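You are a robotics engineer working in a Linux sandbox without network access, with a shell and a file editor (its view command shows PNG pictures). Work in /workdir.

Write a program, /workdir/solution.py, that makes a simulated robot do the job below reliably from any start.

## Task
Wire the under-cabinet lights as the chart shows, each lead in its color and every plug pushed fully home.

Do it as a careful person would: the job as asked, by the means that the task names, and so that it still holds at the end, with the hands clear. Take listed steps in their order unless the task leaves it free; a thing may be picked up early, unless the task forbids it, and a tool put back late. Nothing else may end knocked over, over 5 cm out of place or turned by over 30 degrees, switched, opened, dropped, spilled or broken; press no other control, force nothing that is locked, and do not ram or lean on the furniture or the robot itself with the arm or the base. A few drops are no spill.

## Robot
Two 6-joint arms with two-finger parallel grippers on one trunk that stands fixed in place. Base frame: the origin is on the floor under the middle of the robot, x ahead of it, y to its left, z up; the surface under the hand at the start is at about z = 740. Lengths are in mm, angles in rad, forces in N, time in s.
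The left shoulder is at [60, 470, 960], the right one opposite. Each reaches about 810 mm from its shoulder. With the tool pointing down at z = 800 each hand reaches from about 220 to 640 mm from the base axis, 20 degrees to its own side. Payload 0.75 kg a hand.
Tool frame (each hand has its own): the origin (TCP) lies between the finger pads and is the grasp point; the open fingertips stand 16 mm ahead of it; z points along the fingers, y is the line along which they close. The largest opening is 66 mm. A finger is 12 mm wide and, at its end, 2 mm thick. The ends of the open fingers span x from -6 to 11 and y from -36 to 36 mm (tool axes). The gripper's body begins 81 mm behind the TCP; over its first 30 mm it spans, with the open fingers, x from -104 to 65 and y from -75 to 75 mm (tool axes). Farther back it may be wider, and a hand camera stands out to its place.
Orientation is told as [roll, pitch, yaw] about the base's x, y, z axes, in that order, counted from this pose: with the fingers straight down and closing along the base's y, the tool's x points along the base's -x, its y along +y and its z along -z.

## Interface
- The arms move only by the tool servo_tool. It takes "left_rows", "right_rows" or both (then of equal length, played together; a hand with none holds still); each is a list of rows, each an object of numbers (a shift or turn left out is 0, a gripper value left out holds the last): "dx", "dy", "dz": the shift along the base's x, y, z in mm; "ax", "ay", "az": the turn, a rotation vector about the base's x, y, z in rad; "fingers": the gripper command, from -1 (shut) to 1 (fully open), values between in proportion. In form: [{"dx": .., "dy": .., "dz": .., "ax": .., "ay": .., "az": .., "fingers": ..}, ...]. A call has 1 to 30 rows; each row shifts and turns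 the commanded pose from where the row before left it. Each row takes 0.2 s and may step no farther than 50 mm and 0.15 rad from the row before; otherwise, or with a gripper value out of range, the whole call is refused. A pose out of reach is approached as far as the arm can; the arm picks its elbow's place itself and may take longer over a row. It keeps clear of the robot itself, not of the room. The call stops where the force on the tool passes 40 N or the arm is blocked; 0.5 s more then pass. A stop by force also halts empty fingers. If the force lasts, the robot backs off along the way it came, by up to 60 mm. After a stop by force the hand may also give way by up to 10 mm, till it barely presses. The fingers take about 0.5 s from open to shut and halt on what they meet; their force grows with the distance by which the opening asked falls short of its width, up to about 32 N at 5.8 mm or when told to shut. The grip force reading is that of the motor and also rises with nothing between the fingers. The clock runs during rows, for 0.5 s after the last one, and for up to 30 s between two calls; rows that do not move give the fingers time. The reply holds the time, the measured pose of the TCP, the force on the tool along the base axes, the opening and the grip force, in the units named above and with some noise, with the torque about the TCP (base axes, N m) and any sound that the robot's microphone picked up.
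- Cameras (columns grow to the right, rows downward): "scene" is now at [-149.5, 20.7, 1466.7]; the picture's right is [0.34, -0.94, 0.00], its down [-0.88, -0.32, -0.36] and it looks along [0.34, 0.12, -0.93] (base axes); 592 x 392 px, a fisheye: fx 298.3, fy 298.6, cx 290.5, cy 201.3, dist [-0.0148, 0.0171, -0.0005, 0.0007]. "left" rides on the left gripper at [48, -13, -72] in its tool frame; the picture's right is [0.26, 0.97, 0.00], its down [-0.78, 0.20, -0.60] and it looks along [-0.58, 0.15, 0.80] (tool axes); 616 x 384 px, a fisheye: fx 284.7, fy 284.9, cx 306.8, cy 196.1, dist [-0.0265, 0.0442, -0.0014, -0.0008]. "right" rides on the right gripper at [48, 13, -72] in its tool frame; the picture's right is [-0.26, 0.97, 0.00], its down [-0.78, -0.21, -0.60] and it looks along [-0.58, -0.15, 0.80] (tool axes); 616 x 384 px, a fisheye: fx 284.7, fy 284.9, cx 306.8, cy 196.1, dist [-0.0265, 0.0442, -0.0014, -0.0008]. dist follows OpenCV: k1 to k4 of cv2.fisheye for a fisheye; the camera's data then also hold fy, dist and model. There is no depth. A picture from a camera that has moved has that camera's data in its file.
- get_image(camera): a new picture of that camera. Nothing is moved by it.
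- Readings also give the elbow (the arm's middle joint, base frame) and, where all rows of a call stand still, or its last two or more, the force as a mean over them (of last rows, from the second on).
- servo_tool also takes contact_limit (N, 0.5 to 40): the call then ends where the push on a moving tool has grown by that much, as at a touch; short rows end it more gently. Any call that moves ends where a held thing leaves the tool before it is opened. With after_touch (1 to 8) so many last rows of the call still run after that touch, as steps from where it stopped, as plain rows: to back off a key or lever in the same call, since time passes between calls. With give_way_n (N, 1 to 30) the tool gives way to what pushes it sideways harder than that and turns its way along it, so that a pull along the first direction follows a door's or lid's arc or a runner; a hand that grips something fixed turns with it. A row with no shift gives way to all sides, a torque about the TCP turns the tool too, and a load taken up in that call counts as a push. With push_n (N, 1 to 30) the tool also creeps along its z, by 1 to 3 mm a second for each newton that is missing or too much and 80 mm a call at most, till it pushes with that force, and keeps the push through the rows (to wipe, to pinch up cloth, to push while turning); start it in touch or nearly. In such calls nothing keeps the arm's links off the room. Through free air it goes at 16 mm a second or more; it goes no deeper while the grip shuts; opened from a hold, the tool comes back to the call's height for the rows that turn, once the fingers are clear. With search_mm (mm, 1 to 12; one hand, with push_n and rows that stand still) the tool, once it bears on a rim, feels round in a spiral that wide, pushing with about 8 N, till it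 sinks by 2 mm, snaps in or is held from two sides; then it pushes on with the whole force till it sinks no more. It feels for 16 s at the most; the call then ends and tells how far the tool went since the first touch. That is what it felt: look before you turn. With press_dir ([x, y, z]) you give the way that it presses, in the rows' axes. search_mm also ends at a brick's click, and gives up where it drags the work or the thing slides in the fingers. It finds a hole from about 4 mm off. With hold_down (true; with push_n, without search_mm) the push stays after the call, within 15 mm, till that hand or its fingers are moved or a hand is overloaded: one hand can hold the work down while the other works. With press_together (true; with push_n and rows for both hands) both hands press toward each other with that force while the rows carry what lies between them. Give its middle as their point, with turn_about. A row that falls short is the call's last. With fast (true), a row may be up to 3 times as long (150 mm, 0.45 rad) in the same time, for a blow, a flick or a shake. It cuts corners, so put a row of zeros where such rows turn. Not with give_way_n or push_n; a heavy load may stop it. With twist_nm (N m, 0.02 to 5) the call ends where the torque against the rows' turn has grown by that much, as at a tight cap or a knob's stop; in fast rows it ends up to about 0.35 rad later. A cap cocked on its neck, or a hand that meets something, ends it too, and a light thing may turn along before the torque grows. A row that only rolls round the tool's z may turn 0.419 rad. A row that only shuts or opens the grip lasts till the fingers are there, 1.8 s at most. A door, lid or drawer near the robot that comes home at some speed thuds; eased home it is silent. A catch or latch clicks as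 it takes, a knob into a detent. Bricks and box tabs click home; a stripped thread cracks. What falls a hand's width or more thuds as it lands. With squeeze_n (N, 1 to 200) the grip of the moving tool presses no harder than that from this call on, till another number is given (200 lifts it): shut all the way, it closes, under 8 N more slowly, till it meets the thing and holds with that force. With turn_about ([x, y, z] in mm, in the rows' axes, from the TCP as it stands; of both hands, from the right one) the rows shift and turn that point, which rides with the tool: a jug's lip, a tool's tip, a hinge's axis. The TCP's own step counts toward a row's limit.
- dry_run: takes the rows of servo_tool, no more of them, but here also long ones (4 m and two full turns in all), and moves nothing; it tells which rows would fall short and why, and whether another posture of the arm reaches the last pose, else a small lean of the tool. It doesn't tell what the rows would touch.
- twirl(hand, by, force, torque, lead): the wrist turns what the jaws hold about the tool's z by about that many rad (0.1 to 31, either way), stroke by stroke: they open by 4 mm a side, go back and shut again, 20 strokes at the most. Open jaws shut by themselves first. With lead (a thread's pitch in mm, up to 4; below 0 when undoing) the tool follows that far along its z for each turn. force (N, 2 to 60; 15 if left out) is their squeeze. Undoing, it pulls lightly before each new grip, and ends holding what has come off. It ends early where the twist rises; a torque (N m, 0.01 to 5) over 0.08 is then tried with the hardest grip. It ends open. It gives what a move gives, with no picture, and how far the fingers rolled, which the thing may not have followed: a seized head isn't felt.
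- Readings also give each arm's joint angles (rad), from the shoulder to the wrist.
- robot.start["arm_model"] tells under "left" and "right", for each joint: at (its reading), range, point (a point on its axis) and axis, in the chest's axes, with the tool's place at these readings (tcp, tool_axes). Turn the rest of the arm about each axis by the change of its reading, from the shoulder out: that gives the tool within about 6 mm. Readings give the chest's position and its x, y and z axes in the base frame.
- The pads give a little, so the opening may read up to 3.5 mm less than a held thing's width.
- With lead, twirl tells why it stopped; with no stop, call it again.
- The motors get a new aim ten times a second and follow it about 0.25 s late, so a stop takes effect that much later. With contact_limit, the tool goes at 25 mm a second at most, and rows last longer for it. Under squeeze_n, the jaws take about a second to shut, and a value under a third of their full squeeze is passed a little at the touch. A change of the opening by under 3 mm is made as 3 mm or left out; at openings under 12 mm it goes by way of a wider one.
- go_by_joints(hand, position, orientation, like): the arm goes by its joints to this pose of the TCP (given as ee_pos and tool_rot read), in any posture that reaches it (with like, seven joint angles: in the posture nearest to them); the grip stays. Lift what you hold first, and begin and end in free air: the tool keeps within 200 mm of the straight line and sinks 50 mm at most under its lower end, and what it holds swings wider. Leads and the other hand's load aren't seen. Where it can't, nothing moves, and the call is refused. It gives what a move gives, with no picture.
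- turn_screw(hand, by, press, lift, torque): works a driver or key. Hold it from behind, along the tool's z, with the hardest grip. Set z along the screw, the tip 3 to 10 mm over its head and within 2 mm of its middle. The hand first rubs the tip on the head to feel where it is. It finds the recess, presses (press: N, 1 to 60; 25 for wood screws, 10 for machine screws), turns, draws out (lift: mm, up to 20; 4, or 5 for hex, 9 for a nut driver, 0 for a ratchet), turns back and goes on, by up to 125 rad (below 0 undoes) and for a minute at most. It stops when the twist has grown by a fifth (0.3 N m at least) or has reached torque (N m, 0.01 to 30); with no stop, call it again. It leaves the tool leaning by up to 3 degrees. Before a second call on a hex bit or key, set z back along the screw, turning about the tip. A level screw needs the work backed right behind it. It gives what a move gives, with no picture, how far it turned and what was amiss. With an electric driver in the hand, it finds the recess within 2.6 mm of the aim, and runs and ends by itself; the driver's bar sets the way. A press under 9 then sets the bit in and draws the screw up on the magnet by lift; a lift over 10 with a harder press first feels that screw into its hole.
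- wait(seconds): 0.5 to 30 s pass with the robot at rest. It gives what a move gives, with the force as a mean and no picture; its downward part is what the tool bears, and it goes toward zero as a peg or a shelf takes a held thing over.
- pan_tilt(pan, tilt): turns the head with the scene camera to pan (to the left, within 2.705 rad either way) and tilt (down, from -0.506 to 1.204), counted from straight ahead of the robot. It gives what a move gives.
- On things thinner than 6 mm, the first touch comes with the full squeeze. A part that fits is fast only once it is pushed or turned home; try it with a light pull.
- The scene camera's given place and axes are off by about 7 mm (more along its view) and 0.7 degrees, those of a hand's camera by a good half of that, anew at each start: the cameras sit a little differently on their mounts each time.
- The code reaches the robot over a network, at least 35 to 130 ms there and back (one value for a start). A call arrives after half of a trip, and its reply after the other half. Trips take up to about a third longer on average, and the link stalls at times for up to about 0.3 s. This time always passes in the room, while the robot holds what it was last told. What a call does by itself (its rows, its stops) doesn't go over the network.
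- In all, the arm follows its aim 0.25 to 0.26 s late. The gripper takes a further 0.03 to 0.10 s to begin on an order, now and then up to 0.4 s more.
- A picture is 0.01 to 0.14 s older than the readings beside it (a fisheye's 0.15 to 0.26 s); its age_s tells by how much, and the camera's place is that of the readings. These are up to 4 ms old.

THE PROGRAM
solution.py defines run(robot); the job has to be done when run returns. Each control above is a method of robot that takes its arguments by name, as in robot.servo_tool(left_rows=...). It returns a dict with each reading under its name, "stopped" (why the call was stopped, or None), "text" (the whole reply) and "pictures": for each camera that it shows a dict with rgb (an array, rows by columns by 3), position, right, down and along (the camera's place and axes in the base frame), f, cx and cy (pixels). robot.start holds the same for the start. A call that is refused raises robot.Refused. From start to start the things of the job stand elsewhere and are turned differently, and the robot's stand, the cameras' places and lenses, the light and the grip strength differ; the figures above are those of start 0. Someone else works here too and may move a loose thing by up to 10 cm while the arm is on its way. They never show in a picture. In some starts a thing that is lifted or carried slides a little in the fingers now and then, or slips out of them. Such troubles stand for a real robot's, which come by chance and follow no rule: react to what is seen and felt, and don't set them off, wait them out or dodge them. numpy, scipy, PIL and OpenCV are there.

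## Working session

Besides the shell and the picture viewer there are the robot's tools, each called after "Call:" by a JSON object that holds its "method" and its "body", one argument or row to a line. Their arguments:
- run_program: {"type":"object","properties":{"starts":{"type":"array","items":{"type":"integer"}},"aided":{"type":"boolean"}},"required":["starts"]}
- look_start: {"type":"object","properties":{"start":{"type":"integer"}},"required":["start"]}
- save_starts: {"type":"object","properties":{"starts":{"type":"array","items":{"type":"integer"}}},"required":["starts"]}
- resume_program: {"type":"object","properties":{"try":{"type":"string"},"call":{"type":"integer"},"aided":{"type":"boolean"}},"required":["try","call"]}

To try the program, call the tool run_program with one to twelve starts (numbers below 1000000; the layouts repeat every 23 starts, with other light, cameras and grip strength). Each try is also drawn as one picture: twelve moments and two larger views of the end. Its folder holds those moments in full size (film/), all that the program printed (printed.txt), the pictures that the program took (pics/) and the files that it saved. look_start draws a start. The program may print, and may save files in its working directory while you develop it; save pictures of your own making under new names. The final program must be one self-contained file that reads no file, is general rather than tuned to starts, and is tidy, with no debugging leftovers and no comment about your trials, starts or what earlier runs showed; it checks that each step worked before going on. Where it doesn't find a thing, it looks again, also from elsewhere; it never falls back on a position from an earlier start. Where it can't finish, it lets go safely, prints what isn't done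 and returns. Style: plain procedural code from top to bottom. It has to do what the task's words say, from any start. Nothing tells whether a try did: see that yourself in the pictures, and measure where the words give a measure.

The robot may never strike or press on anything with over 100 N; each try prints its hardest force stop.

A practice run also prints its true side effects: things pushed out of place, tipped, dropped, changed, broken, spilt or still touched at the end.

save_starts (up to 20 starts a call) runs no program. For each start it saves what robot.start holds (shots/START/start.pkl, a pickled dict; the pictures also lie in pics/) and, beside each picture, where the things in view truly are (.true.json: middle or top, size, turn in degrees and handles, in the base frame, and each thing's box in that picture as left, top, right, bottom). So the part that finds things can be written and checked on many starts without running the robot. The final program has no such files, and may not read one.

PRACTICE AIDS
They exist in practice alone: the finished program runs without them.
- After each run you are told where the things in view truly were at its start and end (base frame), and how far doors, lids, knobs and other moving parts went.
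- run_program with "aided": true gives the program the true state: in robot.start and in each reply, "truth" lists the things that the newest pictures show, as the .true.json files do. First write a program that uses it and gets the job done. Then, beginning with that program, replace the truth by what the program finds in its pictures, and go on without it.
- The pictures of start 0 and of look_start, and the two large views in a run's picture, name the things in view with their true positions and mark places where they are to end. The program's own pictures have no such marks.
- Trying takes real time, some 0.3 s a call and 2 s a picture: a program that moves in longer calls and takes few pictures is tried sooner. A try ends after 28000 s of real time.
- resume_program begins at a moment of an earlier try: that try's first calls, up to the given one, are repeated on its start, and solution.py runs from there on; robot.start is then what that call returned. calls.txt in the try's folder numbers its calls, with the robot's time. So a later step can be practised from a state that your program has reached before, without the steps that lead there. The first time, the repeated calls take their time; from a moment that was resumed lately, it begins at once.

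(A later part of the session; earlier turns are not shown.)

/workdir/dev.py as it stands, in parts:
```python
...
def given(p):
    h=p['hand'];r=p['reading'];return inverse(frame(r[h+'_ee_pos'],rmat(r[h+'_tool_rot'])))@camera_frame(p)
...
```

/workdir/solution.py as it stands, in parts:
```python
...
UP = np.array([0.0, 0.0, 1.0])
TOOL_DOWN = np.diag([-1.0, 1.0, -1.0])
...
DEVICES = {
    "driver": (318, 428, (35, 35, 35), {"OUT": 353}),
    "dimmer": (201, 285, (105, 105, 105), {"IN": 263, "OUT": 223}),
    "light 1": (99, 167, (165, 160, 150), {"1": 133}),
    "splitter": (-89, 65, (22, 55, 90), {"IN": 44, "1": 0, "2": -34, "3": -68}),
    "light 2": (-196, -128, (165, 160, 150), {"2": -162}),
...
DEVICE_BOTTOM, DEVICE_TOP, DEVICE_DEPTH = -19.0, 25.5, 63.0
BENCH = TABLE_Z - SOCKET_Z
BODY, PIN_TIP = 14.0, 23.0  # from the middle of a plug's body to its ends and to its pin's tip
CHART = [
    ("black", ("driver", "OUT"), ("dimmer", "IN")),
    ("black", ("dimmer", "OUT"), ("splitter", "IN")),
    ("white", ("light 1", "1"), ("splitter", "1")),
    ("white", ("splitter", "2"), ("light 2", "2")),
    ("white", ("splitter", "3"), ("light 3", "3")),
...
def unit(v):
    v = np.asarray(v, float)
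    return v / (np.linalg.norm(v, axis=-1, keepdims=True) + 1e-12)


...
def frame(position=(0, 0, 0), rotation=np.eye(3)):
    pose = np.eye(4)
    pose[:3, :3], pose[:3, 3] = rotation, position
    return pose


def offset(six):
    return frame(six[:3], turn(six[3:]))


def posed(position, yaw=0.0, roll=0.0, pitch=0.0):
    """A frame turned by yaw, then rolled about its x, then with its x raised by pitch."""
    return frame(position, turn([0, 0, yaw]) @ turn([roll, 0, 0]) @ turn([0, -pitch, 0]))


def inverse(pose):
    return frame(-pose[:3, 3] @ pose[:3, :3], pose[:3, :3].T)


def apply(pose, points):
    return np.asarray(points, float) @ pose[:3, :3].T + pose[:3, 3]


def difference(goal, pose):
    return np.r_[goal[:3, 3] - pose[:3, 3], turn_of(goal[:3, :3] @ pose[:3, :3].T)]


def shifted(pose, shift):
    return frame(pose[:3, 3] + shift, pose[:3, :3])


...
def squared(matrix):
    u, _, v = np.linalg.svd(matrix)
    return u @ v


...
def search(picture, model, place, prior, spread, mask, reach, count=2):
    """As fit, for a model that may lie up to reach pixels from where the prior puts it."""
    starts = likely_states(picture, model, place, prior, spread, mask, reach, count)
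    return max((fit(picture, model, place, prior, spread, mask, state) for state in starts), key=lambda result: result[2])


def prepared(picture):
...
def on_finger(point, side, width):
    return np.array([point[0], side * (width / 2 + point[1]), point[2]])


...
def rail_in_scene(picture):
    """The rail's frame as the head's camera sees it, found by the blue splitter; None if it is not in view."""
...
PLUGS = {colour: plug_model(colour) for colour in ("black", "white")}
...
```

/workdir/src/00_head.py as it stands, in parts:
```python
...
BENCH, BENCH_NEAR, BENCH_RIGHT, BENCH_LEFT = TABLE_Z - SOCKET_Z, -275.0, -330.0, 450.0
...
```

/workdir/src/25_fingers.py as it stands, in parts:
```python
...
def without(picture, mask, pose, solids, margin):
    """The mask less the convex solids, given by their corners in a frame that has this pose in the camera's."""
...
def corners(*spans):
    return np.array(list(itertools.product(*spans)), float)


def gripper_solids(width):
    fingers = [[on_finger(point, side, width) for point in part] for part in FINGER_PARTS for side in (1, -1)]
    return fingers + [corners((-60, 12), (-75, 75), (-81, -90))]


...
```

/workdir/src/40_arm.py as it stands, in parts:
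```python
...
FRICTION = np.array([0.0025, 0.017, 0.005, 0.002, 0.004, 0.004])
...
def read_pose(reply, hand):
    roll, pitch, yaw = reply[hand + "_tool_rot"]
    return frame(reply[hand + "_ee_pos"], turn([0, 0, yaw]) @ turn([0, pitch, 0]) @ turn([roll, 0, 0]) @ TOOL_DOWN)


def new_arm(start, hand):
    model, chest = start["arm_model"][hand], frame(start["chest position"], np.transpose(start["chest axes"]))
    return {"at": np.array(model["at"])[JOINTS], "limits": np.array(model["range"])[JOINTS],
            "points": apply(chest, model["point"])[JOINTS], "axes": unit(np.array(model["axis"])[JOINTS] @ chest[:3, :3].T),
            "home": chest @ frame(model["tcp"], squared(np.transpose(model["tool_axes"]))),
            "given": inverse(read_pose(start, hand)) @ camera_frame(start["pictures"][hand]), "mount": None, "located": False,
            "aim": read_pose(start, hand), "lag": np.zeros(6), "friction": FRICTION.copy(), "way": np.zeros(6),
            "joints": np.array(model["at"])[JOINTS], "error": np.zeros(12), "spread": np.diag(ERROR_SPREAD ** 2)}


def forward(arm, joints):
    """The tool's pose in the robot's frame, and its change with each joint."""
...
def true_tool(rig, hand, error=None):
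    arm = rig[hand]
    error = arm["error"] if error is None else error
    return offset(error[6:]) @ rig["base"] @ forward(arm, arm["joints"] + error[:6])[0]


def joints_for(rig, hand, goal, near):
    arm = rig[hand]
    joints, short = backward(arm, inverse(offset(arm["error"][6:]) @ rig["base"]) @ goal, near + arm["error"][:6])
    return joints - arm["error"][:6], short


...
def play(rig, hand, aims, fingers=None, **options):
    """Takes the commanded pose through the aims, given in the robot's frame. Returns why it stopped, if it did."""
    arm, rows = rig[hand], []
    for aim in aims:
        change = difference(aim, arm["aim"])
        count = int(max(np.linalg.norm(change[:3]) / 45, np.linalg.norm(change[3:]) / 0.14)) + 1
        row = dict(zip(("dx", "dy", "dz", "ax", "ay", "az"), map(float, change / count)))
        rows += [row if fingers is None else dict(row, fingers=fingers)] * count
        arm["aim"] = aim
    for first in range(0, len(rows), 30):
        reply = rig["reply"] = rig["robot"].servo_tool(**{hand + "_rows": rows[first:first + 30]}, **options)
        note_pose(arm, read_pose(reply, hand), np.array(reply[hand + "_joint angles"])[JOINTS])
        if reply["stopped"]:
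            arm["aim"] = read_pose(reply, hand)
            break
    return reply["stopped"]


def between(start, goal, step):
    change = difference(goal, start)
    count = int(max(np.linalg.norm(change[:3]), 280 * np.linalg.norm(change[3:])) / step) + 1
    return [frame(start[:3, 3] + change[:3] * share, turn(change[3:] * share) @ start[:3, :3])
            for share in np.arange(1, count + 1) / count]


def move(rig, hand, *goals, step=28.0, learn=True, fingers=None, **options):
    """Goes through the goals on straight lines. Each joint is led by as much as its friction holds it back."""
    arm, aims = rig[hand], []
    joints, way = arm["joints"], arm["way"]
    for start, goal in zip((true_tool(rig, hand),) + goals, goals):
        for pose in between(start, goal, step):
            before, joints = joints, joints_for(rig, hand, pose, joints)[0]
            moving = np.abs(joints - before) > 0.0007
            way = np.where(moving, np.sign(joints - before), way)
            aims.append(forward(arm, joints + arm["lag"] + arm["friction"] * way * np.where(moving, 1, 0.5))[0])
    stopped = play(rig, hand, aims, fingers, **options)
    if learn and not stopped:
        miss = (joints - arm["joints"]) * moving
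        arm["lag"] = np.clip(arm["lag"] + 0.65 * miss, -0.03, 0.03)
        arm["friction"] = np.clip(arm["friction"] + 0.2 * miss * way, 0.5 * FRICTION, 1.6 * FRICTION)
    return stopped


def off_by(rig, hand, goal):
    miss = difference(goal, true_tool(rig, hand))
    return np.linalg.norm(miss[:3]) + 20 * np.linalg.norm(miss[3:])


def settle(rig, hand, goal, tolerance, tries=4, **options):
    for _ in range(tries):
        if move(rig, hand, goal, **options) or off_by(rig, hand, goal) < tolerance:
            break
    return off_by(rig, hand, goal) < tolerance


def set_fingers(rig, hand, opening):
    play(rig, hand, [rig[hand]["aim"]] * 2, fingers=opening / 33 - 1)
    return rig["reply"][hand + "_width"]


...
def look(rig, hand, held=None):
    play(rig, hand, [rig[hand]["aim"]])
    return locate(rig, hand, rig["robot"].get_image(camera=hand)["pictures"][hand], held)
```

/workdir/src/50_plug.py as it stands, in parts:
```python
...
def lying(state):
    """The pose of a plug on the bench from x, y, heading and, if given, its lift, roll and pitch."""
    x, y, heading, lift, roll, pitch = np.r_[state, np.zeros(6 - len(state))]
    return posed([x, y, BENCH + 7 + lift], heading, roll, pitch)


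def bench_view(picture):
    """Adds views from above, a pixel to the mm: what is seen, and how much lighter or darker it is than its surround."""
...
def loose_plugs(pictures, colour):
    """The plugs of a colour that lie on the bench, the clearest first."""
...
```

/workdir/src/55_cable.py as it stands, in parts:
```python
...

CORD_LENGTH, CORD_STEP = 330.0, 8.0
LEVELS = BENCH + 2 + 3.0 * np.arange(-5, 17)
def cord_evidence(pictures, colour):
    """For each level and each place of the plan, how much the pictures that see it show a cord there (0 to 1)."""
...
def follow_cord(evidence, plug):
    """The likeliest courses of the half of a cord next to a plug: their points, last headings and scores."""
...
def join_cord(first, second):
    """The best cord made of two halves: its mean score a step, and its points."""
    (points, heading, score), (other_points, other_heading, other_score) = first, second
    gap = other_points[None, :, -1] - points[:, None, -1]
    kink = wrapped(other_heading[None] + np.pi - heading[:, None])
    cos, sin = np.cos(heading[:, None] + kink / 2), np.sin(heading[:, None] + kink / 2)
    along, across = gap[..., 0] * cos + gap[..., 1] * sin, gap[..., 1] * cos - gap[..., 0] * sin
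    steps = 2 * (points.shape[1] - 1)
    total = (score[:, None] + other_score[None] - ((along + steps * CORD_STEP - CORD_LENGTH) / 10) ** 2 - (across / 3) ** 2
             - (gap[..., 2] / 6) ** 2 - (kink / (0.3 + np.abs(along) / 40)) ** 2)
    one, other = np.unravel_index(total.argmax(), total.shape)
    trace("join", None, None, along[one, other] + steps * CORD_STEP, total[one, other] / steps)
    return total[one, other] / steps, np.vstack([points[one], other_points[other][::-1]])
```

```bash
cd /workdir; python3 - <<'E'
s=open('src/40_arm.py').read()
a=s.index('def move(');b=s.index('def off_by')
s=s[:a]+'''def move(rig, hand, *goals, step=28.0, learn=0.7, fingers=None, **options):
    """Goes through the goals on straight lines. Each joint is led by as much as its friction holds it back.

    What the joints miss the last goal by tells where the commanded pose really lies; in touch, learn has to be 0."""
    arm, aims = rig[hand], []
    joints, way = arm["joints"], arm["way"]
    for start, goal in zip((true_tool(rig, hand),) + goals, goals):
        for pose in between(start, goal, step):
            before, joints = joints, joints_for(rig, hand, pose, joints)[0]
            moving = np.abs(joints - before) > 0.0005
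            way = np.where(moving, np.sign(joints - before), way)
            lead = arm["friction"] * way * np.where(moving, 1, 0.5)
            aims.append(forward(arm, joints + lead)[0])
    stopped = play(rig, hand, aims, fingers, **options)
    miss = arm["joints"] - joints
    if learn and not stopped and np.abs(miss).max() < 0.08:
        arm["aim"] = forward(arm, joints + lead + learn * miss)[0]
        arm["friction"] = np.clip(arm["friction"] - 0.12 * (miss * way * moving).clip(-0.004, 0.004), 0.5 * FRICTION, 1.6 * FRICTION)
    trace("move", hand, rig, goals[-1], miss, way * moving)
    return stopped


'''+s[b:]
s=s.replace('''"aim": read_pose(start, hand), "lag": np.zeros(6), ''','''"aim": read_pose(start, hand), ''')
s=s.replace('''        if reply["stopped"]:
            arm["aim"]''','''        rig["heard"] += str(reply.get("heard") or "")
        if reply["stopped"]:
            arm["aim"]''')
open('src/40_arm.py','w').write(s)
s=open('src/55_cable.py').read()
s=s.replace("330.0, 8.0","320.0, 8.0").replace("CORD_LENGTH) / 10)","CORD_LENGTH) / 8)").replace('''    trace("join", None, None, along[one, other] + steps * CORD_STEP, total[one, other] / steps)\n''','')
s+='''

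def pairings(cords, count, taken=frozenset()):
    """All sets of up to count cords that share no plug."""
    yield []
    for index, cord in enumerate(cords if count else []):
        if not taken & cord["plugs"]:
            for rest in pairings(cords[index + 1:], count - 1, taken | cord["plugs"]):
                yield [cord] + rest


def find_leads(pictures, colour, count, fixed):
    """Up to count leads of a colour, each with its two plugs' poses and its cord; fixed is a plugged end that one must have.

    Also tells by how much this reading beats the best one that gives the fixed end another mate."""
    evidence, ends = cord_evidence(pictures, colour), []
    if fixed is not None:
        ends.append((-1, fixed, 0.0))
    for index, plug in enumerate(loose_plugs(pictures, colour)[:2 * count + 3]):
        doubt = max(0.0, 30 - plug["worth"]) / 120
        ends += [(index, lying(plug["state"]), doubt), (index, lying(plug["state"] + [0, 0, np.pi]), doubt + 0.1)]
    halves, cords = [follow_cord(evidence, pose) for _, pose, _ in ends], []
    for one, other in itertools.combinations(range(len(ends)), 2):
        if ends[one][0] != ends[other][0]:
            score, points = join_cord(halves[one], halves[other])
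            score -= ends[one][2] + ends[other][2] + 0.25
            if score > 0:
                cords.append({"plugs": {ends[one][0], ends[other][0]}, "ends": [ends[one][1], ends[other][1]], "points": points, "score": score})
    cords = sorted(cords, key=lambda cord: -cord["score"])[:25]
    readings = [leads for leads in pairings(cords, count) if fixed is None or any(-1 in lead["plugs"] for lead in leads)]
    readings = sorted((sorted(leads, key=lambda lead: min(lead["plugs"])) for leads in readings), key=total_score, reverse=True) + [[]]
    rival = next(leads for leads in readings if not leads or leads[0]["plugs"] != readings[0][0]["plugs"])
    trace("leads", colour, None, readings[0], cords, ends, total_score(readings[0]) - total_score(rival))
    return readings[0], total_score(readings[0]) - total_score(rival)


def total_score(leads):
    return sum(lead["score"] for lead in leads)
'''
open('src/55_cable.py','w').write(s)
E
cat > src/60_plan.py <<'E'


# ---------------------------------------------------------------- choosing hand and grip

GRIP_OPENING, LET_GO_OPENING = 28.0, 21.0
PITCHES, ROLLS = np.radians([8, 14, 20, 26, 32]), np.radians([-8, 0, 8, 16, 24, 32])


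def socket_frame(end):
    return frame([0, DEVICES[end[0]][3][end[1]], 0])


def home_pose(end, roll=0.0, gap=BODY - PIN_TIP):
    """A plug's pose with its pin's tip so far before a socket; fully home unless the gap is given."""
    return socket_frame(end) @ posed([-PIN_TIP - gap, 0, 0], 0, roll)


def grip(pitch, along=0.0):
    """The tool's pose in a plug's frame: leaning back by pitch, its lowest corner 2.5 mm above the plug's underside."""
    pose = posed([along, 0, 0], 0, 0, pitch) @ frame([0, 0, 0], TOOL_DOWN) @ frame([-3.0, 0, -11.0])
    return shifted(pose, UP * (-4.5 - apply(pose, [8.1, 0, 16])[2]))


def parked(rig, hand):
    return rig["base"] @ frame([260, 440 * SIDE[hand], 935], TOOL_DOWN)


def hand_points(hand, width):
    fingers = [np.linspace(on_finger(start, side, width), on_finger(end, side, width), 14)
               for side in (1, -1) for start, end in (((8, 3, 16), (20, 24, -38)), ((-1.5, 2, 16), (-27, 8, -57)), ((-1.5, 3, 16), (-19, 27, -57)))]
    return np.vstack(fingers + [corners((-104, -50, 0, 65), (-75, 0, 75), (-81, -111)), corners((30, 68), (-20, 20), (-58,)) - [0, 13 * SIDE[hand], 0]])


def room_around(rig, hand, tool, width, own=None):
    """The least distance between the hand and the devices, the plugs in them and, the fingertips apart, the bench."""
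    points = apply(tool, hand_points(hand, width))
    boxes = [([0, -316, BENCH], [DEVICE_DEPTH, 442, DEVICE_TOP]), ([8, -302, BENCH], [DEVICE_DEPTH, 167, DEVICE_TOP + 10])]
    boxes += [(pose[:3, 3] - [BODY + 12, 8, 8], pose[:3, 3] + [BODY, 8, 8]) for end, pose in rig["plugged"].items() if end != own]
    room = min(np.maximum(np.subtract(low, points), points - high).max(1).min() for low, high in boxes)
    return min(room, points[-32:, 2].min() - BENCH - 8)


def strain(rig, hand, tool, width, own=None):
    """How awkward a pose of the tool is: near full reach, with the wrist straight, or close to things."""
    room = room_around(rig, hand, tool, width, own)
    if room < 0.5:
        return np.inf
    joints, short = joints_for(rig, hand, tool, rig[hand]["rest"])
    limits = rig[hand]["limits"]
    if short > 1 or joints[2] < 0.3 or (np.minimum(joints - limits[:, 0], limits[:, 1] - joints) < 0.08).any():
        return np.inf
    return (max(0, 1.1 - joints[2]) / 0.3) ** 2 + (max(0, 0.4 - joints[4]) / 0.2) ** 2 + (max(0, 5 - room) / 2) ** 2


def grips(rig, plug):
    """The hands and pitches that reach a plug, with their cost."""
    options = [(strain(rig, hand, plug @ grip(pitch), GRIP_OPENING) + ((pitch - 0.35) / 0.15) ** 2, hand, pitch)
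               for hand in SIDE for pitch in PITCHES]
    return [option for option in options if option[0] < np.inf]


def best_roll(rig, hand, end, held):
    """The cost and the roll about the pin with which a hand, holding a plug so, best brings it home."""
    return min((strain(rig, hand, home_pose(end, roll) @ inverse(held), LET_GO_OPENING, end) + (roll / 0.25) ** 2, roll)
               for roll in -SIDE[hand] * ROLLS)


def plan_insertion(rig, plug, end):
    """The cost, the hand and the pitch for taking a plug straight to a socket."""
    return min(((cost + best_roll(rig, hand, end, inverse(grip(pitch)))[0], hand, pitch) for cost, hand, pitch in grips(rig, plug)),
               default=(np.inf, None, None))


def plan_relay(rig, plug, end, leads, fixed):
    """The hand, the pitch and the free place to which to move a plug, so that it can go to its socket from there."""
    things = np.vstack([lead["points"] for lead in leads if np.linalg.norm(lead["points"][[0, -1]] - plug[:3, 3], axis=1).min() > 30]
                       + [pose[:3, 3] for lead in leads for pose in lead["ends"] if pose is not plug])
    options, ways = [(np.inf, None, None, None)], sorted(grips(rig, plug))[:3]
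    for x, y in corners((-90, -130, -170), np.arange(-80, 81, 40)):
        spot = lying([x, y + rig["base"][1, 3], 0])
        crowd = (max(0, 40 - np.linalg.norm(things[:, :2] - spot[:2, 3], axis=1).min()) / 8) ** 2
        if fixed is None or np.linalg.norm(spot[:3, 3] - fixed[:3, 3]) < 0.75 * CORD_LENGTH:
            onward = plan_insertion(rig, spot, end)[0] + crowd + np.linalg.norm(spot[:3, 3] - plug[:3, 3]) / 100
            options += [(onward + cost + strain(rig, hand, spot @ grip(pitch), GRIP_OPENING), hand, pitch, spot) for cost, hand, pitch in ways]
    return min(options, key=lambda option: option[0])
E
cat > src/70_act.py <<'E'


# ---------------------------------------------------------------- taking a plug and pushing it home

def opening(width):
    return width / 33 - 1


def withdraw(rig, hand, distance):
    tool = true_tool(rig, hand)
    move(rig, hand, shifted(tool, distance * unit(UP - tool[:3, 2])), step=15, learn=1.0)


def park(rig, hand):
    tool, goal = true_tool(rig, hand), parked(rig, hand)
    if off_by(rig, hand, goal) > 30:
        move(rig, hand, shifted(tool, [min(0, -60 - tool[0, 3]), 0, max(0, 100 - tool[2, 3])]), goal, step=40, fingers=1.0)


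def survey(rig, shift=0.0):
    """Pictures of the whole bench from above; each hand begins in the middle, where it sees most of the rail."""
    pictures, middle = [], rig["base"][1, 3]
    x = max(255 + rig["base"][0, 3], -255) + abs(shift) / 2
    for hand, last in (("left", BENCH_LEFT - 80), ("right", BENCH_RIGHT + 70)):
        park(rig, "right" if hand == "left" else "left")
        first = middle + 45 * SIDE[hand]
        for y in np.linspace(first, last, int(abs(last - first) / 150) + 2) + shift:
            move(rig, hand, posed([x, y, 160], 0, 0, -0.2) @ frame([0, 0, 0], TOOL_DOWN), step=40, fingers=1.0)
            picture = look(rig, hand)
            if rig[hand]["located"] and rig[hand]["mount"] is not None:
                pictures.append(bench_view(picture))
    return pictures


def sight_plug(rig, hand, colour, plug, spread):
    """Looks at a plug that should lie about there: its pose, or None."""
    picture = look(rig, hand)
    view = inverse(picture["camera"])
    state, _, found, share = search(picture, PLUGS[colour], lambda state: view @ plug @ offset(state), np.zeros(6),
                                    np.diag(spread) ** 2, picture["free"], 22, 3)
    trace("sight", hand, rig, plug @ offset(state), state, found, share, colour)
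    return plug @ offset(state) if found > 22 and share > 0.5 else None


def sight_held(rig, hand, colour, held):
    """Looks at the plug in the fingers, which may have slid: its pose in the tool's frame, or None."""
    picture, view = look(rig, hand, held), inverse(rig[hand]["mount"])
    mask = without(picture, picture["inside"], view, gripper_solids(rig["reply"][hand + "_width"]), 1)
    results = [search(picture, PLUGS[colour], lambda state: view @ held @ offset(state), np.zeros(6), np.diag(spread) ** 2, mask, reach, count)
               for spread, reach, count in (([1, 0.4, 0.7, 0.02, 0.03, 0.015], 8, 1), ([4, 0.5, 4, 0.02, 0.25, 0.02], 25, 4))]
    state, _, found, share = results[int(results[1][2] > 1.1 * results[0][2] + 1)]
    trace("held", hand, rig, held @ offset(state), results, colour)
    return held @ offset(state) if share > 0.45 and holding(rig, hand) else None


def holding(rig, hand):
    return 10 < rig["reply"][hand + "_width"] < 16


def levelled(plug):
    """The plug's pose without its roll: the fingers square it up as they shut."""
    return posed(plug[:3, 3], np.arctan2(plug[1, 0], plug[0, 0]), 0, np.arcsin(plug[2, 0]))


def take(rig, hand, colour, plug, pitch):
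    """Grips a plug and lifts it. Returns its pose in the tool's frame, or None if it is not where it was or not held well."""
    park(rig, "right" if hand == "left" else "left")
    for height, spread in ((50, [4, 4, 2, 0.08, 0.05, 0.08]), (20, [1.5, 1.5, 1.5, 0.08, 0.05, 0.04])):
        over = shifted(levelled(plug) @ grip(pitch), UP * height - 0.25 * height * plug[:3, 0])
        ways = [shifted(over, UP * 40), over] if height > 30 else [over]
        if move(rig, hand, *ways, fingers=opening(44 if height > 30 else GRIP_OPENING)):
            return None
        plug = sight_plug(rig, hand, colour, plug, spread)
        if plug is None:
            return None
    goal = levelled(plug) @ grip(pitch)
    settle(rig, hand, shifted(goal, UP * 15), 2.5, 2, step=8)
    move(rig, hand, goal, step=5, learn=0)
    if off_by(rig, hand, goal) > 2.2:
        rig[hand]["aim"] = shifted(rig[hand]["aim"], 0.7 * difference(goal, true_tool(rig, hand))[:3].clip(-4, 4))
        move(rig, hand, goal, learn=0)
    trace("down", hand, rig, difference(goal, true_tool(rig, hand)))
    before = true_tool(rig, hand)
    set_fingers(rig, hand, 0)
    held = inverse(before) @ levelled(plug)
    held = frame(held[:3, 3] * [1, 0, 1], squared(np.c_[held[:3, 0] * [1, 0, 1], [0, 1, 0], held[:3, 2] * [1, 0, 1]]))
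    trace("shut", hand, rig, rig["reply"][hand + "_width"], difference(before, true_tool(rig, hand)))
    if holding(rig, hand):
        move(rig, hand, shifted(goal, UP * 35), step=10)
        held = sight_held(rig, hand, colour, held)
        if held is not None:
            return held
        move(rig, hand, shifted(goal, UP * 3), step=10, learn=0)
    let_go(rig, hand, GRIP_OPENING)
    return None


def let_go(rig, hand, width):
    set_fingers(rig, hand, width)
    withdraw(rig, hand, 45)


def carry(rig, hand, goal):
    """Takes a held plug over the things on the bench and down to the goal; False if it is lost or something is in the way."""
    tool = true_tool(rig, hand)
    stopped = move(rig, hand, shifted(tool, UP * max(0, 30 - tool[2, 3])), shifted(goal, UP * max(0, 35 - goal[2, 3])), goal, step=20)
    return holding(rig, hand) and not stopped


def lay_down(rig, hand, spot, held):
    goal = shifted(spot, UP * 2) @ inverse(held)
    if carry(rig, hand, shifted(goal, UP * 15)):
        move(rig, hand, goal, step=5, learn=0)
    let_go(rig, hand, GRIP_OPENING)


def pin_place(rig, hand, end, held):
    """Where the held plug's pin ends, from the mouth of the socket."""
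    return apply(inverse(socket_frame(end)) @ true_tool(rig, hand) @ held, [PIN_TIP, 0, 0])


def push_home(rig, hand, end, roll, held):
    """Pushes the pin in, step by step. Gives up early where it stands on the face beside the hole."""
    rig["heard"] = ""
    for depth in (2, 5, 8, 11, 14, 17, 20, 23, 26):
        stopped = move(rig, hand, home_pose(end, roll, -depth) @ inverse(held), step=4 + depth, learn=0)
        pin = pin_place(rig, hand, end, held)
        trace("push", hand, rig, depth, pin, rig["reply"][hand + "_contact_force"])
        if "snap" in rig["heard"] or stopped or not holding(rig, hand) or (depth >= 5 and pin[0] < 1.5 + depth / 8):
            break
    return "snap" in rig["heard"] or pin[0] > PIN_TIP - BODY - 1


def plug_in(rig, hand, colour, end, held):
    """Lines the held plug up with a socket and pushes it home. Returns the roll at which it went in, or None."""
    cost, roll = best_roll(rig, hand, end, held)
    if cost == np.inf or not carry(rig, hand, home_pose(end, roll, 26) @ inverse(held)):
        return None
    for attempt in range(4):
        for gap in (26, 12):
            if (attempt or gap < 20) and move(rig, hand, home_pose(end, roll, gap) @ inverse(held), step=8, learn=0.7):
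                return None
            held = sight_held(rig, hand, colour, held)
            if held is None or strain(rig, hand, home_pose(end, roll) @ inverse(held), 14, end) == np.inf:
                return None
        for gap in (8, 4.5, 8, 4.5, 8, 4.5):
            move(rig, hand, home_pose(end, roll, gap) @ inverse(held), step=8)
            if gap < 5 and np.linalg.norm(pin_place(rig, hand, end, held)[1:]) < 1.0:
                break
        if push_home(rig, hand, end, roll, held):
            return roll
    return None


def seated(rig, hand, colour, end, roll):
    """The pose of the plug that is seen at a socket, or None."""
    return sight_plug(rig, hand, colour, home_pose(end, roll), [3, 0.7, 0.7, 0.1, 0.02, 0.02])


def transfer(rig, colour, plug, end, leads, fixed):
    """Brings one plug to its socket or, where no hand reaches both, to a place in between."""
    cost, hand, pitch = plan_insertion(rig, plug, end)
    spot = None
    if cost > 14:
        relay = plan_relay(rig, plug, end, leads, fixed)
        if relay[0] + 6 < cost:
            _, hand, pitch, spot = relay
    trace("plan", str(hand), rig, end, plug[:3, 3], cost, pitch, spot)
    held = None if hand is None else take(rig, hand, colour, plug, pitch)
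    if held is None:
        return
    if spot is not None:
        lay_down(rig, hand, spot, held)
        return
    roll = plug_in(rig, hand, colour, end, held)
    if roll is None:
        if holding(rig, hand):
            move(rig, hand, shifted(true_tool(rig, hand), [-20, 0, 0]), learn=0)
            lay_down(rig, hand, lying([-90, socket_frame(end)[1, 3], 0]), held)
        else:
            let_go(rig, hand, GRIP_OPENING)
        return
    let_go(rig, hand, LET_GO_OPENING)
    set_fingers(rig, hand, 50)
    pose = seated(rig, hand, colour, end, roll)
    if pose is not None:
        rig["plugged"][end] = home_pose(end, roll)
    trace("done", hand, rig, end, None if pose is None else pose[:3, 3] - home_pose(end)[:3, 3])
E
cat > src/80_main.py <<'E'


# ---------------------------------------------------------------- the job

def middle_of(connection):
    return (socket_frame(connection[1])[:3, 3] + socket_frame(connection[2])[:3, 3]) / 2


def first_plug(rig, connection, open_ones, leads):
    """Of the lead that lies best for this connection, the plug to take first and its socket."""
    def way(pair):
        return np.sum(((pair[1]["ends"][0][:3, 3] + pair[1]["ends"][1][:3, 3]) / 2 - middle_of(pair[0])) ** 2)
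    orders = (list(zip(chosen, leads)) for chosen in itertools.permutations(open_ones, len(leads)) if connection in chosen)
    lead = next(lead for other, lead in min(orders, key=lambda order: sum(map(way, order))) if other == connection)
    plugs = sorted(lead["ends"], key=lambda plug: plug[1, 3])
    ends = sorted(connection[1:], key=lambda end: socket_frame(end)[1, 3])

    def cost(side):
        apart = (socket_frame(ends[side])[1, 3] - plugs[1 - side][1, 3]) * (2 * side - 1)
        return (max(0, 70 - apart) / 25) ** 2 + (max(0, apart - 170) / 60) ** 2 + min(8, plan_insertion(rig, plugs[side], ends[side])[0]) / 4
    side = min((0, 1), key=cost)
    return plugs[side], ends[side]


def wire(rig, connection):
    colour, doubts = connection[0], 0
    for _ in range(12):
        empty = [end for end in connection[1:] if end not in rig["plugged"]]
        if not empty:
            return
        open_ones = [other for other in CHART if other[0] == colour and not all(end in rig["plugged"] for end in other[1:])]
        fixed = next((rig["plugged"][end] for end in connection[1:] if end not in empty), None)
        leads, lead = find_leads(survey(rig, (0, 30, -30)[doubts % 3]), colour, len(open_ones), fixed)
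        if not leads or (doubts < 2 and (len(leads) < len(open_ones) or (fixed is not None and lead < 0.08))):
            doubts += 1
            continue
        plug, end = first_plug(rig, connection, open_ones, leads) if fixed is None else (leads[0]["ends"][1], empty[0])
        transfer(rig, colour, plug, end, leads, fixed)
        doubts = 0


def find_rail(rig):
    for pan, tilt in ((0, 0.85), (0.2, 0.95), (-0.2, 0.75)):
        rig["robot"].pan_tilt(pan=pan, tilt=tilt)
        rig["robot"].wait(seconds=0.5)
        rail = rail_in_scene(prepared(rig["robot"].get_image(camera="scene")["pictures"]["scene"]))
        if rail is not None:
            return rail
    return None


def run(robot):
    rig = {"robot": robot, "reply": robot.start, "heard": "", "base": np.eye(4), "plugged": {}}
    for hand in ("right", "left"):
        rig[hand] = new_arm(robot.start, hand)
        move(rig, hand, parked(rig, hand), step=40, learn=1.0, fingers=1.0)
        rig[hand]["rest"] = rig[hand]["joints"]
    rail = find_rail(rig)
    if rail is None:
        print("Not done: the rail with the devices was not found.")
        return
    rig["base"] = inverse(rail)

    # The splitter is filled from the robot's middle outward, since a hand leans outward to reach the middle.
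    def from_middle(connection):
        return min(abs((rail @ socket_frame(end))[1, 3]) + 1000 * (end[0] != "splitter") for end in connection[1:])
    for connection in sorted(CHART, key=from_middle):
        wire(rig, connection)
    for hand in SIDE:
        park(rig, hand)
    missing = [" ".join(end) for connection in CHART for end in connection[1:] if end not in rig["plugged"]]
    print("Not done: no plug is home in " + ", ".join(missing) if missing else "All five leads are plugged in.")
E
cat > dbg.py <<'E'


import pickle, copy, time, traceback
LOG = []
np.set_printoptions(precision=1, suppress=True, linewidth=200)
class Spy:
    def __init__(s, robot): s.r = robot; s.start = robot.start; s.Refused = robot.Refused; s.n = 0; SPY.append(s)
    def __getattr__(s, name):
        def call(**k):
            r = getattr(s.r, name)(**k); s.n += 1
            LOG.append(('call', s.n, name, k, {a: b for a, b in r.items() if a not in ('pictures',)}))
            if r.get('stopped'): print('  STOP', s.n, r['stopped'])
            if r.get('heard'): print('  HEARD', s.n, r['heard'])
            return r
        return call
SPY = []
def state(rig): return {h: copy.deepcopy(rig[h]) for h in SIDE if h in rig} | {'base': rig['base'], 'plugged': dict(rig['plugged'])}
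def deg(pose): return np.degrees([np.arctan2(pose[1, 0], pose[0, 0]), np.arctan2(pose[2, 1], pose[2, 2]), np.arcsin(pose[2, 0])])
def trace(kind, hand, rig, *a):
    n = SPY[0].n
    if kind == 'look':
        p, found, share, error = a
        d = difference(true_tool(rig, hand, error), true_tool(rig, hand))
        print('    look', n, hand[0], true_tool(rig, hand, error)[:3, 3], '%.0f %.2f' % (found, share), 'jump', d[:3], np.degrees(d[3:]), '' if p['located'] else 'NOT')
        LOG.append(('look', n, hand, state(rig), error, p['located'], found, share, rig['reply'][hand + '_width'])); return
    if kind == 'move':
        d = difference(a[0], true_tool(rig, hand))
        if np.linalg.norm(d[:3]) > 9: print('    move', n, hand[0], a[0][:3, 3], 'MISS', d[:3], np.degrees(d[3:]), rig[hand]['joints'])
        LOG.append(('move', n, hand, d, a[1], a[2], rig[hand]['joints'], rig[hand]['friction'])); return
    if kind == 'leads':
        print('leads', n, hand, 'margin %.2f' % a[3], *['%s %s %s %.2f|' % (sorted(l['plugs']), l['ends'][0][:2, 3].round(), l['ends'][1][:2, 3].round(), l['score']) for l in a[0]])
    elif kind == 'sight': print('  sight', n, a[0][:3, 3], deg(a[0]), 'd', a[1][:3], '%.0f %.2f' % a[2:4])
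    elif kind == 'held': print('  held', n, a[0][:3, 3], 'pitch %.1f' % np.degrees(np.arcsin(a[0][2, 0])), *['| %s %s %.0f %.2f' % (r[0][:3], np.degrees(r[0][3:]), r[2], r[3]) for r in a[1]], rig['reply'][hand + '_width'])
    else: print(' ', kind, n, hand[0], *a)
    LOG.append((kind, n, hand) + a)
plain_run = run
def run(robot):
    t = time.time(); c = time.process_time()
    try: plain_run(Spy(robot))
    except Exception: traceback.print_exc(); print(traceback.format_exc())
    start = {k: v for k, v in robot.start.items() if k != 'pictures'}
    pickle.dump((start, LOG), open('log.pkl', 'wb'))
    print('real %.0f cpu %.0f' % (time.time() - t, time.process_time() - c), '\n' * 3000)
E
cat > build.sh <<'E'
#!/bin/bash
# dev build with tracing; "./build.sh final" strips trace lines
cd /workdir
if [ "$1" = final ]; then cat src/*.py | grep -v '^ *trace(' > solution.py; else cat src/*.py dbg.py > solution.py; fi
python3 -c "import solution" && wc -l solution.py
E
chmod +x build.sh; ./build.sh
```

```text
1117 solution.py
```

Call:
{"method": "run_program", "body": {
  "starts": [0],
  "aided": true
}}

```text
start 0: the program ran to its end; ended at 3333 s after 3302 calls; force stops 62, the hardest at 40 N; side effects: none; picture: runs/010_start0/film.png
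truly, at the start (base frame, mm): black lead middle [235.0, 291.0, 743.0]; black plug middle [299.0, 387.0, 747.0], turned -57.0 degrees; black plug middle [343.0, 308.0, 747.0], turned -57.0 degrees; black lead middle [288.0, 206.0, 743.0]; black plug middle [403.0, 229.0, 747.0], turned -100.0 degrees; black plug middle [373.0, 143.0, 747.0], turned -100.0 degrees; white lead middle [273.0, 70.0, 743.0]; white plug middle [380.0, 92.0, 747.0], turned -99.0 degrees; white plug middle [368.0, 16.0, 747.0], turned -99.0 degrees; white lead middle [261.0, -27.0, 743.0]; white plug middle [375.0, -40.0, 747.0], turned -118.0 degrees; white plug middle [322.0, -113.0, 747.0], turned -118.0 degrees; white lead middle [295.0, -276.0, 743.0]; white plug middle [399.0, -227.0, 747.0], turned -88.0 degrees; white plug middle [398.0, -317.0, 747.0], turned -88.0 degrees; wiring chart middle [714.0, 58.0, 873.0], turned -88.0 degrees
truly, at the end (base frame, mm): black lead middle [374.0, 287.0, 757.0]; black plug middle [475.0, 335.0, 773.0], turned -90.0 degrees; black plug middle [475.0, 245.0, 772.0], turned -90.0 degrees; black lead middle [381.0, 113.0, 759.0]; white lead middle [351.0, 83.0, 748.0]; white plug middle [475.0, 115.0, 772.0], turned -90.0 degrees; white plug middle [405.0, -21.0, 747.0], turned -124.0 degrees; white lead middle [298.0, -135.0, 743.0]; white plug middle [386.0, -40.0, 747.0], turned -54.0 degrees; white plug middle [399.0, -180.0, 747.0], turned -86.0 degrees; white lead middle [384.0, -185.0, 758.0]; drawer runner middle [325.0, 770.0, 688.0], turned -75.0 degrees; drawer runner middle [295.0, 757.0, 662.0], turned -75.0 degrees; drawer runner middle [343.0, 766.0, 662.0], turned -75.0 degrees; drawer runner middle [375.0, 778.0, 688.0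], turned -75.0 degrees
```

```bash
cd /workdir; wc -l runs/010_start0/printed.txt; grep -v '^$' runs/010_start0/printed.txt | head -110 | cut -c1-210; grep -v '^$' runs/010_start0/printed.txt | tail -3
```

```text
4866 runs/010_start0/printed.txt
    move 6 l [-237.    53.3  160. ] MISS [-0.6 -5.  15.2] [-1.2 -0.3 -0.2] [1.1 0.5 1.3 0.2 1.4 1. ]
    look 8 l [-231.7   58.   147.7] 392 0.88 jump [4.3 1.1 3. ] [-2.8  1.6  3.2] 
    look 11 l [-237.8  157.4  161.1] 353 0.84 jump [-0.6  0.9 -0.4] [-0.  -0.2 -0.1] 
    look 14 l [-237.7  267.7  162.8] 297 0.89 jump [ 0.8 -0.1  0. ] [0.  0.1 0.1] 
    look 17 l [-235.6  372.6  164.6] 163 0.85 jump [ 0.1  0.1 -0.4] [ 0.  -0.1 -0.1] 
    move 19 r [-237.   -36.7  160. ] MISS [-0.2  3.7  9.1] [ 1.3 -0.1  0.1] [1.1 0.5 1.3 0.2 1.4 1. ]
    look 21 r [-228.   -41.7  146.7] 277 0.84 jump [ 8.7 -3.6 -3.7] [-1.7 -1.6  2.7] 
    look 24 r [-239.6 -145.9  160.1] 201 0.81 jump [-1.2  2.1  1.1] [-0.1  0.3 -0.3] 
    look 27 r [-239.8 -260.9  165.6] 110 0.84 jump [1.  0.3 0.9] [ 0.1  0.1 -0.1] 
leads 27 white margin 0.31 [0, 4] [-168.  -94.] [-114.  -21.] 0.45| [1, 2] [-110.  111.] [-121.   35.] 0.50| [3, 5] [ -91. -210.] [ -92. -301.] 0.34|
  plan 27 l ('light 1', '1') [-110.   110.5  -25. ] 3.8783798991065114e-05 0.3490658503988659 None
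    move 29 l [-123.3  112.4   38.3] MISS [ 3.1 -5.7 10.8] [-0.8 -0.4 -0.6] [ 1.   0.6  1.7 -0.5  0.7  1.1]
    look 31 l [-127.8  118.1   27. ] 79 0.91 jump [-0.8 -0.4  0.4] [ 0.  -0.  -0.2] 
  sight 31 [-110.4  111.   -25.7] [-9.  -0.2  0.6] d [-0.5  0.4 -0.7] 45 0.81
    look 34 l [-116.   113.4    4.6] 59 0.88 jump [-0.1 -0.1 -0.1] [ 0. -0. -0.] 
  sight 34 [-110.3  111.   -25.8] [-9.1 -0.3  0.2] d [ 0.2  0.  -0.1] 46 0.83
  down 36 l [-0.   0.3 -1.4  0.  -0.  -0. ]
  shut 37 l 12.8 [-0.5  0.4 -0.   0.   0.   0. ]
    look 40 l [-110.7  111.8   18.3] 88 0.82 jump [ 0.8 -0.  -0. ] [-0.2 -0.   0.2] 
  held 40 [ 4.5  0.1 14.2] pitch 20.2 | [-0.3  0.1 -0.2] [-0.   0.2 -0.2] 24 0.70 | [-0.2  0.1 -0.2] [-0.1  0.1 -0.3] 24 0.70 12.8
    look 43 l [-51.9 134.3  14.1] 154 0.86 jump [ 0.1 -0.3  0. ] [ 0.  -0.1 -0.1] 
  held 43 [ 4.5  0.1 14.2] pitch 20.2 | [ 0. -0. -0.] [ 0.   0.  -0.1] 24 0.72 | [ 0.1 -0.  -0.1] [ 0.  -0.1 -0.2] 24 0.72 12.8
    look 46 l [-34.5 130.8  17.1] 226 0.86 jump [-0.  -0.  -0.2] [-0.   0.   0.1] 
  held 46 [ 4.5  0.1 14.2] pitch 20.2 | [ 0. -0. -0.] [ 0.   0.  -0.1] 25 0.73 | [-0. -0.  0.] [ 0.   0.1 -0. ] 25 0.73 12.8
  push 53 l 2 [1.5 0.  0.3] [-10.3, 9.2, 4.3]
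  push 54 l 5 [ 2.5 -0.3  0.5] [-13.4, 12.4, 4.9]
  push 55 l 8 [ 3.7 -0.1  0.5] [-16.6, 13.8, 7.8]
  push 56 l 11 [ 4.8 -0.5  0.3] [-21.0, 15.7, 9.5]
  push 57 l 14 [ 6.3 -0.5  0.2] [-25.4, 20.7, 12.0]
  HEARD 58 snap
  push 58 l 17 [ 9.7 -0.6 -0.3] [-23.0, 17.1, 12.2]
    look 63 l [-18.  128.3  52.1] 404 0.84 jump [-0.2 -0.3  0.4] [-0.  -0.1 -0. ] 
  sight 63 [-13.8 132.7  -0.2] [ 0.6 -0.9 -0.1] d [ 0.2 -0.3 -0.2] 46 0.82
  done 63 l ('light 1', '1') [ 0.2 -0.3 -0.2]
    look 66 l [-232.3   53.7  164.8] 375 0.87 jump [ 0.2  0.3 -0.4] [0.1 0.  0. ] 
    move 67 l [-237.   158.8  160. ] MISS [-1.4  2.  -9.8] [ 0.5  0.1 -0.5] [1.  0.2 1.7 0.1 1.4 0.9]
    look 69 l [-236.7  158.3  169.6] 314 0.83 jump [-0.6  0.   0.2] [ 0.   0.1 -0. ] 
    look 72 l [-237.7  265.9  166.9] 247 0.84 jump [-0.2  0.2 -0.2] [ 0.1  0.  -0. ] 
    look 75 l [-238.5  369.4  162.3] 176 0.84 jump [ 0.2 -0.1  0.1] [-0.  -0.1 -0.1] 
    look 79 r [-237.   -37.6  153.5] 276 0.84 jump [ 0.3 -0.5 -0.6] [-0.1  0.   0.1] 
    look 82 r [-236.5 -145.9  158.5] 207 0.83 jump [-0.   0.6  0.5] [-0.   0.1 -0.1] 
    look 85 r [-238.6 -261.1  164.7] 109 0.84 jump [0.3 0.1 0.3] [ 0.  0. -0.] 
leads 85 white margin 1.34 [-1, 2] [-14. 133.] [-115.   30.] 0.51| [0, 1] [-168.  -94.] [-114.  -20.] 0.44| [3, 4] [ -91. -210.] [ -92. -301.] 0.39|
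  plan 85 r ('splitter', '1') [-115.1   30.4  -25. ] 1.0756567442472402 0.3490658503988659 None
    move 86 r [-126.8   37.1   38.3] MISS [-1.9  5.1  9. ] [ 1.8 -0.  -0.7] [ 1.1  1.   0.8 -0.3  1.4  1.8]
    look 88 r [-125.3   34.5   28.6] 162 0.71 jump [-1.3  1.6  0.2] [ 0.1 -0.1  0.2] 
  sight 88 [-115.8   30.   -24.8] [-29.4   1.2  -0.5] d [-0.3 -0.7  0.2] 45 0.80
    look 91 r [-117.5   31.3    5.3] 100 0.71 jump [ 0.   0.2 -0.3] [-0.1  0.   0. ] 
  sight 91 [-115.9   29.9  -24.7] [-29.3   0.6  -0.8] d [-0.  -0.1  0.1] 47 0.84
  down 94 r [-0.2 -0.1 -0.7  0.  -0.  -0. ]
  shut 95 r 12.8 [-0.8 -0.8 -0.2 -0.   0.  -0. ]
    look 98 r [-117.2   29.7   15.1] 102 0.73 jump [ 0.8 -0.2 -0.5] [-0.1  0.  -0.1] 
  held 98 [ 4.7  0.  13.3] pitch 19.6 | [-0.8  0.  -0.1] [ 0.2 -0.3  0.2] 23 0.69 | [-0.8  0.  -0.1] [ 0.3 -0.6  0.3] 23 0.69 12.8
    look 101 r [-48.5   1.6  19.2] 74 0.85 jump [1.6 1.4 0.1] [ 0.2  0.2 -0.4] 
  held 101 [ 4.9  0.  13.1] pitch 19.3 | [-0.2 -0.   0.2] [ 0.2 -0.3 -0.2] 23 0.71 | [-0.4  0.  -0.1] [ 0.3 -3.1  0.1] 24 0.70 12.8
    look 104 r [-34.6  -2.3  15.4] 72 0.79 jump [-0.2  0.5  0.1] [ 0.1  0.1 -0. ] 
  held 104 [ 4.9 -0.  13. ] pitch 19.4 | [-0.1 -0.   0. ] [-0.   0.1 -0.1] 23 0.71 | [-0.2  0.   0.2] [-0.1  0.5 -0.2] 23 0.71 12.8
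  push 107 r 2 [ 0.5 -0.4 -0. ] [-13.9, -16.4, 3.4]
  push 108 r 5 [ 1.3 -0.5  0. ] [-15.4, -17.7, 3.8]
    look 111 r [-48.5  -2.4   7.8] 80 0.88 jump [-0.1 -0.1 -0.2] [-0.1  0.1 -0. ] 
  held 111 [ 5. -0. 13.] pitch 19.4 | [ 0.  0. -0.] [-0.   0.1 -0.1] 23 0.71 | [ 0. -0. -0.] [-0.   0.1 -0.1] 23 0.71 12.8
    look 114 r [-35.2   0.2  18.6] 64 0.76 jump [-0.1  0.1  0.2] [-0.   0.  -0.1] 
  held 114 [ 5. -0. 13.] pitch 19.5 | [-0.  0.  0.] [ 0.1  0.1 -0. ] 23 0.71 | [-0.1  0.   0.2] [-0.   0.5 -0.1] 23 0.71 12.8
  push 117 r 2 [ 0.9 -0.6 -0. ] [-15.3, -16.6, 4.5]
  push 118 r 5 [ 2.1 -0.6 -0. ] [-17.1, -18.6, 4.9]
  push 119 r 8 [ 2.8 -0.5 -0.1] [-21.1, -21.5, 6.4]
  push 120 r 11 [ 4.  -0.5 -0.3] [-24.5, -23.5, 9.1]
  STOP 121 stopped in row 1 (right hand): the force on the tool passed its limit at 40 N (the readings are from after the stop); the commanded pose is now the measured one
  push 121 r 14 [ 5.4 -0.2 -0.5] [6.4, 8.9, 5.2]
    look 124 r [-50.3  -4.1   8.5] 78 0.86 jump [-0.1 -0.1 -0.4] [-0.   0.1 -0. ] 
  held 124 [ 4.9  0.  12.8] pitch 19.0 | [0.  0.  0.2] [-0.1 -0.5  0.5] 24 0.72 | [ 0.2 -0.  -0.2] [ 0.2 -3.   0.8] 25 0.72 12.9
    look 127 r [-35.4   0.2  16.5] 69 0.77 jump [0.1 0.5 0.6] [ 0.  -0.1 -0. ] 
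  held 127 [ 4.9  0.  12.7] pitch 18.7 | [-0.1  0.   0.1] [ 0.1 -0.2  0.1] 24 0.70 | [-0.1  0.  -0.2] [ 0.1 -1.9  0.2] 24 0.69 12.8
  push 130 r 2 [0.2 0.1 0.2] [-13.1, -15.0, 4.6]
  push 131 r 5 [2.1 0.  0.3] [-19.0, -19.2, 7.0]
    look 134 r [-47.1  -3.5   8.4] 76 0.86 jump [ 0.  -0.4 -0.2] [-0.1  0.1 -0. ] 
  held 134 [ 4.9  0.  12.7] pitch 18.8 | [ 0. -0. -0.] [-0.1  0.  -0.1] 24 0.70 | [ 0.3 -0.  -0.4] [-0.1 -1.2  0. ] 25 0.71 12.8
    look 137 r [-34.1  -0.9  17.6] 63 0.77 jump [-0.1  0.1  0.4] [-0. -0. -0.] 
  held 137 [ 4.9  0.  12.7] pitch 18.7 | [-0.  0.  0.] [ 0. -0. -0.] 24 0.70 | [ 0.   0.  -0.1] [ 0.1 -0.5  0. ] 24 0.70 12.8
  push 140 r 2 [ 0.4 -0.2  0.4] [-10.3, -10.9, 5.5]
  push 141 r 5 [ 1.8 -0.3  0.3] [-11.9, -13.0, 5.6]
    move 147 r [-227.6 -429.1  163. ] MISS [ -0.8  -5.6 -17.5] [-1.8  0.9  0.4] [ 0.1 -0.5  2.4  0.1  1.2  0.1]
    move 148 l [-237.    53.3  160. ] MISS [ 2.8 -4.2 11.2] [-1.  -0.4 -0.3] [1.1 0.5 1.3 0.1 1.5 1. ]
    look 150 l [-239.4   56.1  148.5] 385 0.87 jump [ 0.8 -0.1 -0.3] [-0.1 -0.   0.1] 
    look 153 l [-237.6  158.2  156.5] 304 0.80 jump [-0.7  0.1  0.1] [-0.   0.1 -0.1] 
    look 156 l [-237.7  265.2  162.8] 248 0.84 jump [ 0.1  0.1 -0. ] [ 0. -0.  0.] 
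    look 159 l [-239.5  370.   165.6] 177 0.88 jump [-0.1  0.  -0.2] [ 0.  0. -0.] 
    look 163 r [-237.1  -38.9  154. ] 279 0.84 jump [ 0.9 -0.7 -0.5] [-0.1 -0.  -0.1] 
    look 166 r [-236.1 -147.4  165.2] 206 0.83 jump [-0.6 -0.2  0.3] [-0.1  0.1 -0. ] 
    look 169 r [-236.8 -259.8  164.6] 107 0.82 jump [-0.1 -0.2  0.4] [ 0. -0. -0.] 
leads 169 white margin 1.45 [-1, 2] [-14. 133.] [-83.  -1.] 0.53| [0, 1] [-167.  -93.] [-114.  -19.] 0.49| [3, 4] [ -91. -210.] [ -92. -301.] 0.44|
  plan 169 r ('splitter', '1') [-83.3  -1.  -25. ] 0.5410198984614494 0.3490658503988659 None
    move 170 r [-94.4   6.6  38.3] MISS [ 3.7  5.  15.3] [ 1.6 -0.3 -0.4] [ 1.1  1.   0.9 -0.3  1.3  1.8]
    look 172 r [-98.2   2.4  21.3] 146 0.78 jump [-0.7  0.8 -0.6] [ 0.1 -0.   0.4] 
  sight 172 [-83.9  -1.5 -24.4] [-33.5   1.8   0.1] d [-0.3 -0.7  0.6] 45 0.80
    look 175 r [-88.4   0.2   2.7] 91 0.73 jump [-0.1  0.4  0.2] [ 0. -0.  0.] 
  sight 175 [-83.7  -1.7 -24.5] [-33.8   0.2  -0.8] d [ 0.3 -0.1 -0.1] 47 0.84
  down 178 r [ 0.2  0.8 -4.1 -0.   0.  -0. ]
  shut 179 r 12.8 [ 0.2 -0.  -0.  -0.   0.  -0. ]
    look 182 r [-82.8  -1.   24.5] 84 0.76 jump [-0.3  0.  -0.2] [ 0.   0.1 -0.1] 
  held 182 [ 5.8 -0.  16.3] pitch 19.9 | [-0.5 -0.   0.1] [ 0.2 -0.2  0. ] 26 0.72 | [-0.7  0.   0.3] [-0.  0.  0.] 26 0.72 12.8
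    look 185 r [-49.6  -2.6  21. ] 85 0.84 jump [ 0.3 -0.   0. ] [ 0.   0.1 -0.2] 
  held 185 [ 5.8  0.  16.2] pitch 19.7 | [-0.1  0.   0.1] [ 0.1 -0.2 -0.1] 26 0.72 | [-0.2  0.   0. ] [ 0.3 -1.6  0. ] 27 0.72 12.8
    look 188 r [-35.2  -1.4  16.8] 82 0.82 jump [-0.   0.3 -0.1] [ 0. -0.  0.] 
  held 188 [ 5.9  0.  16.1] pitch 19.5 | [-0.1  0.   0. ] [-0.1 -0.2  0. ] 28 0.75 | [-0.1 -0.  -0.1] [ 0.  -1.2  0.1] 28 0.76 12.8
  push 195 r 2 [ 1.  -0.2  0.1] [-15.9, -17.4, 5.1]
  push 196 r 5 [ 3.1 -0.3 -0. ] [-21.3, -22.2, 7.5]
  STOP 197 stopped in row 1 (right hand): the force on the tool passed its limit at 40 N (the readings are from after the stop); the commanded pose is now the measured one
  push 197 r 8 [ 4.8 -0.2  0. ] [-0.8, 0.1, 4.9]
    look 200 r [-48.9  -2.1  13.4] 79 0.85 jump [ 0.1  0.1 -0.2] [0. 0. 0.] 
leads 3301 black margin 0.00
Not done: no plug is home in driver OUT, splitter 1, splitter 2, light 2 2
real 3711 cpu 215 
```

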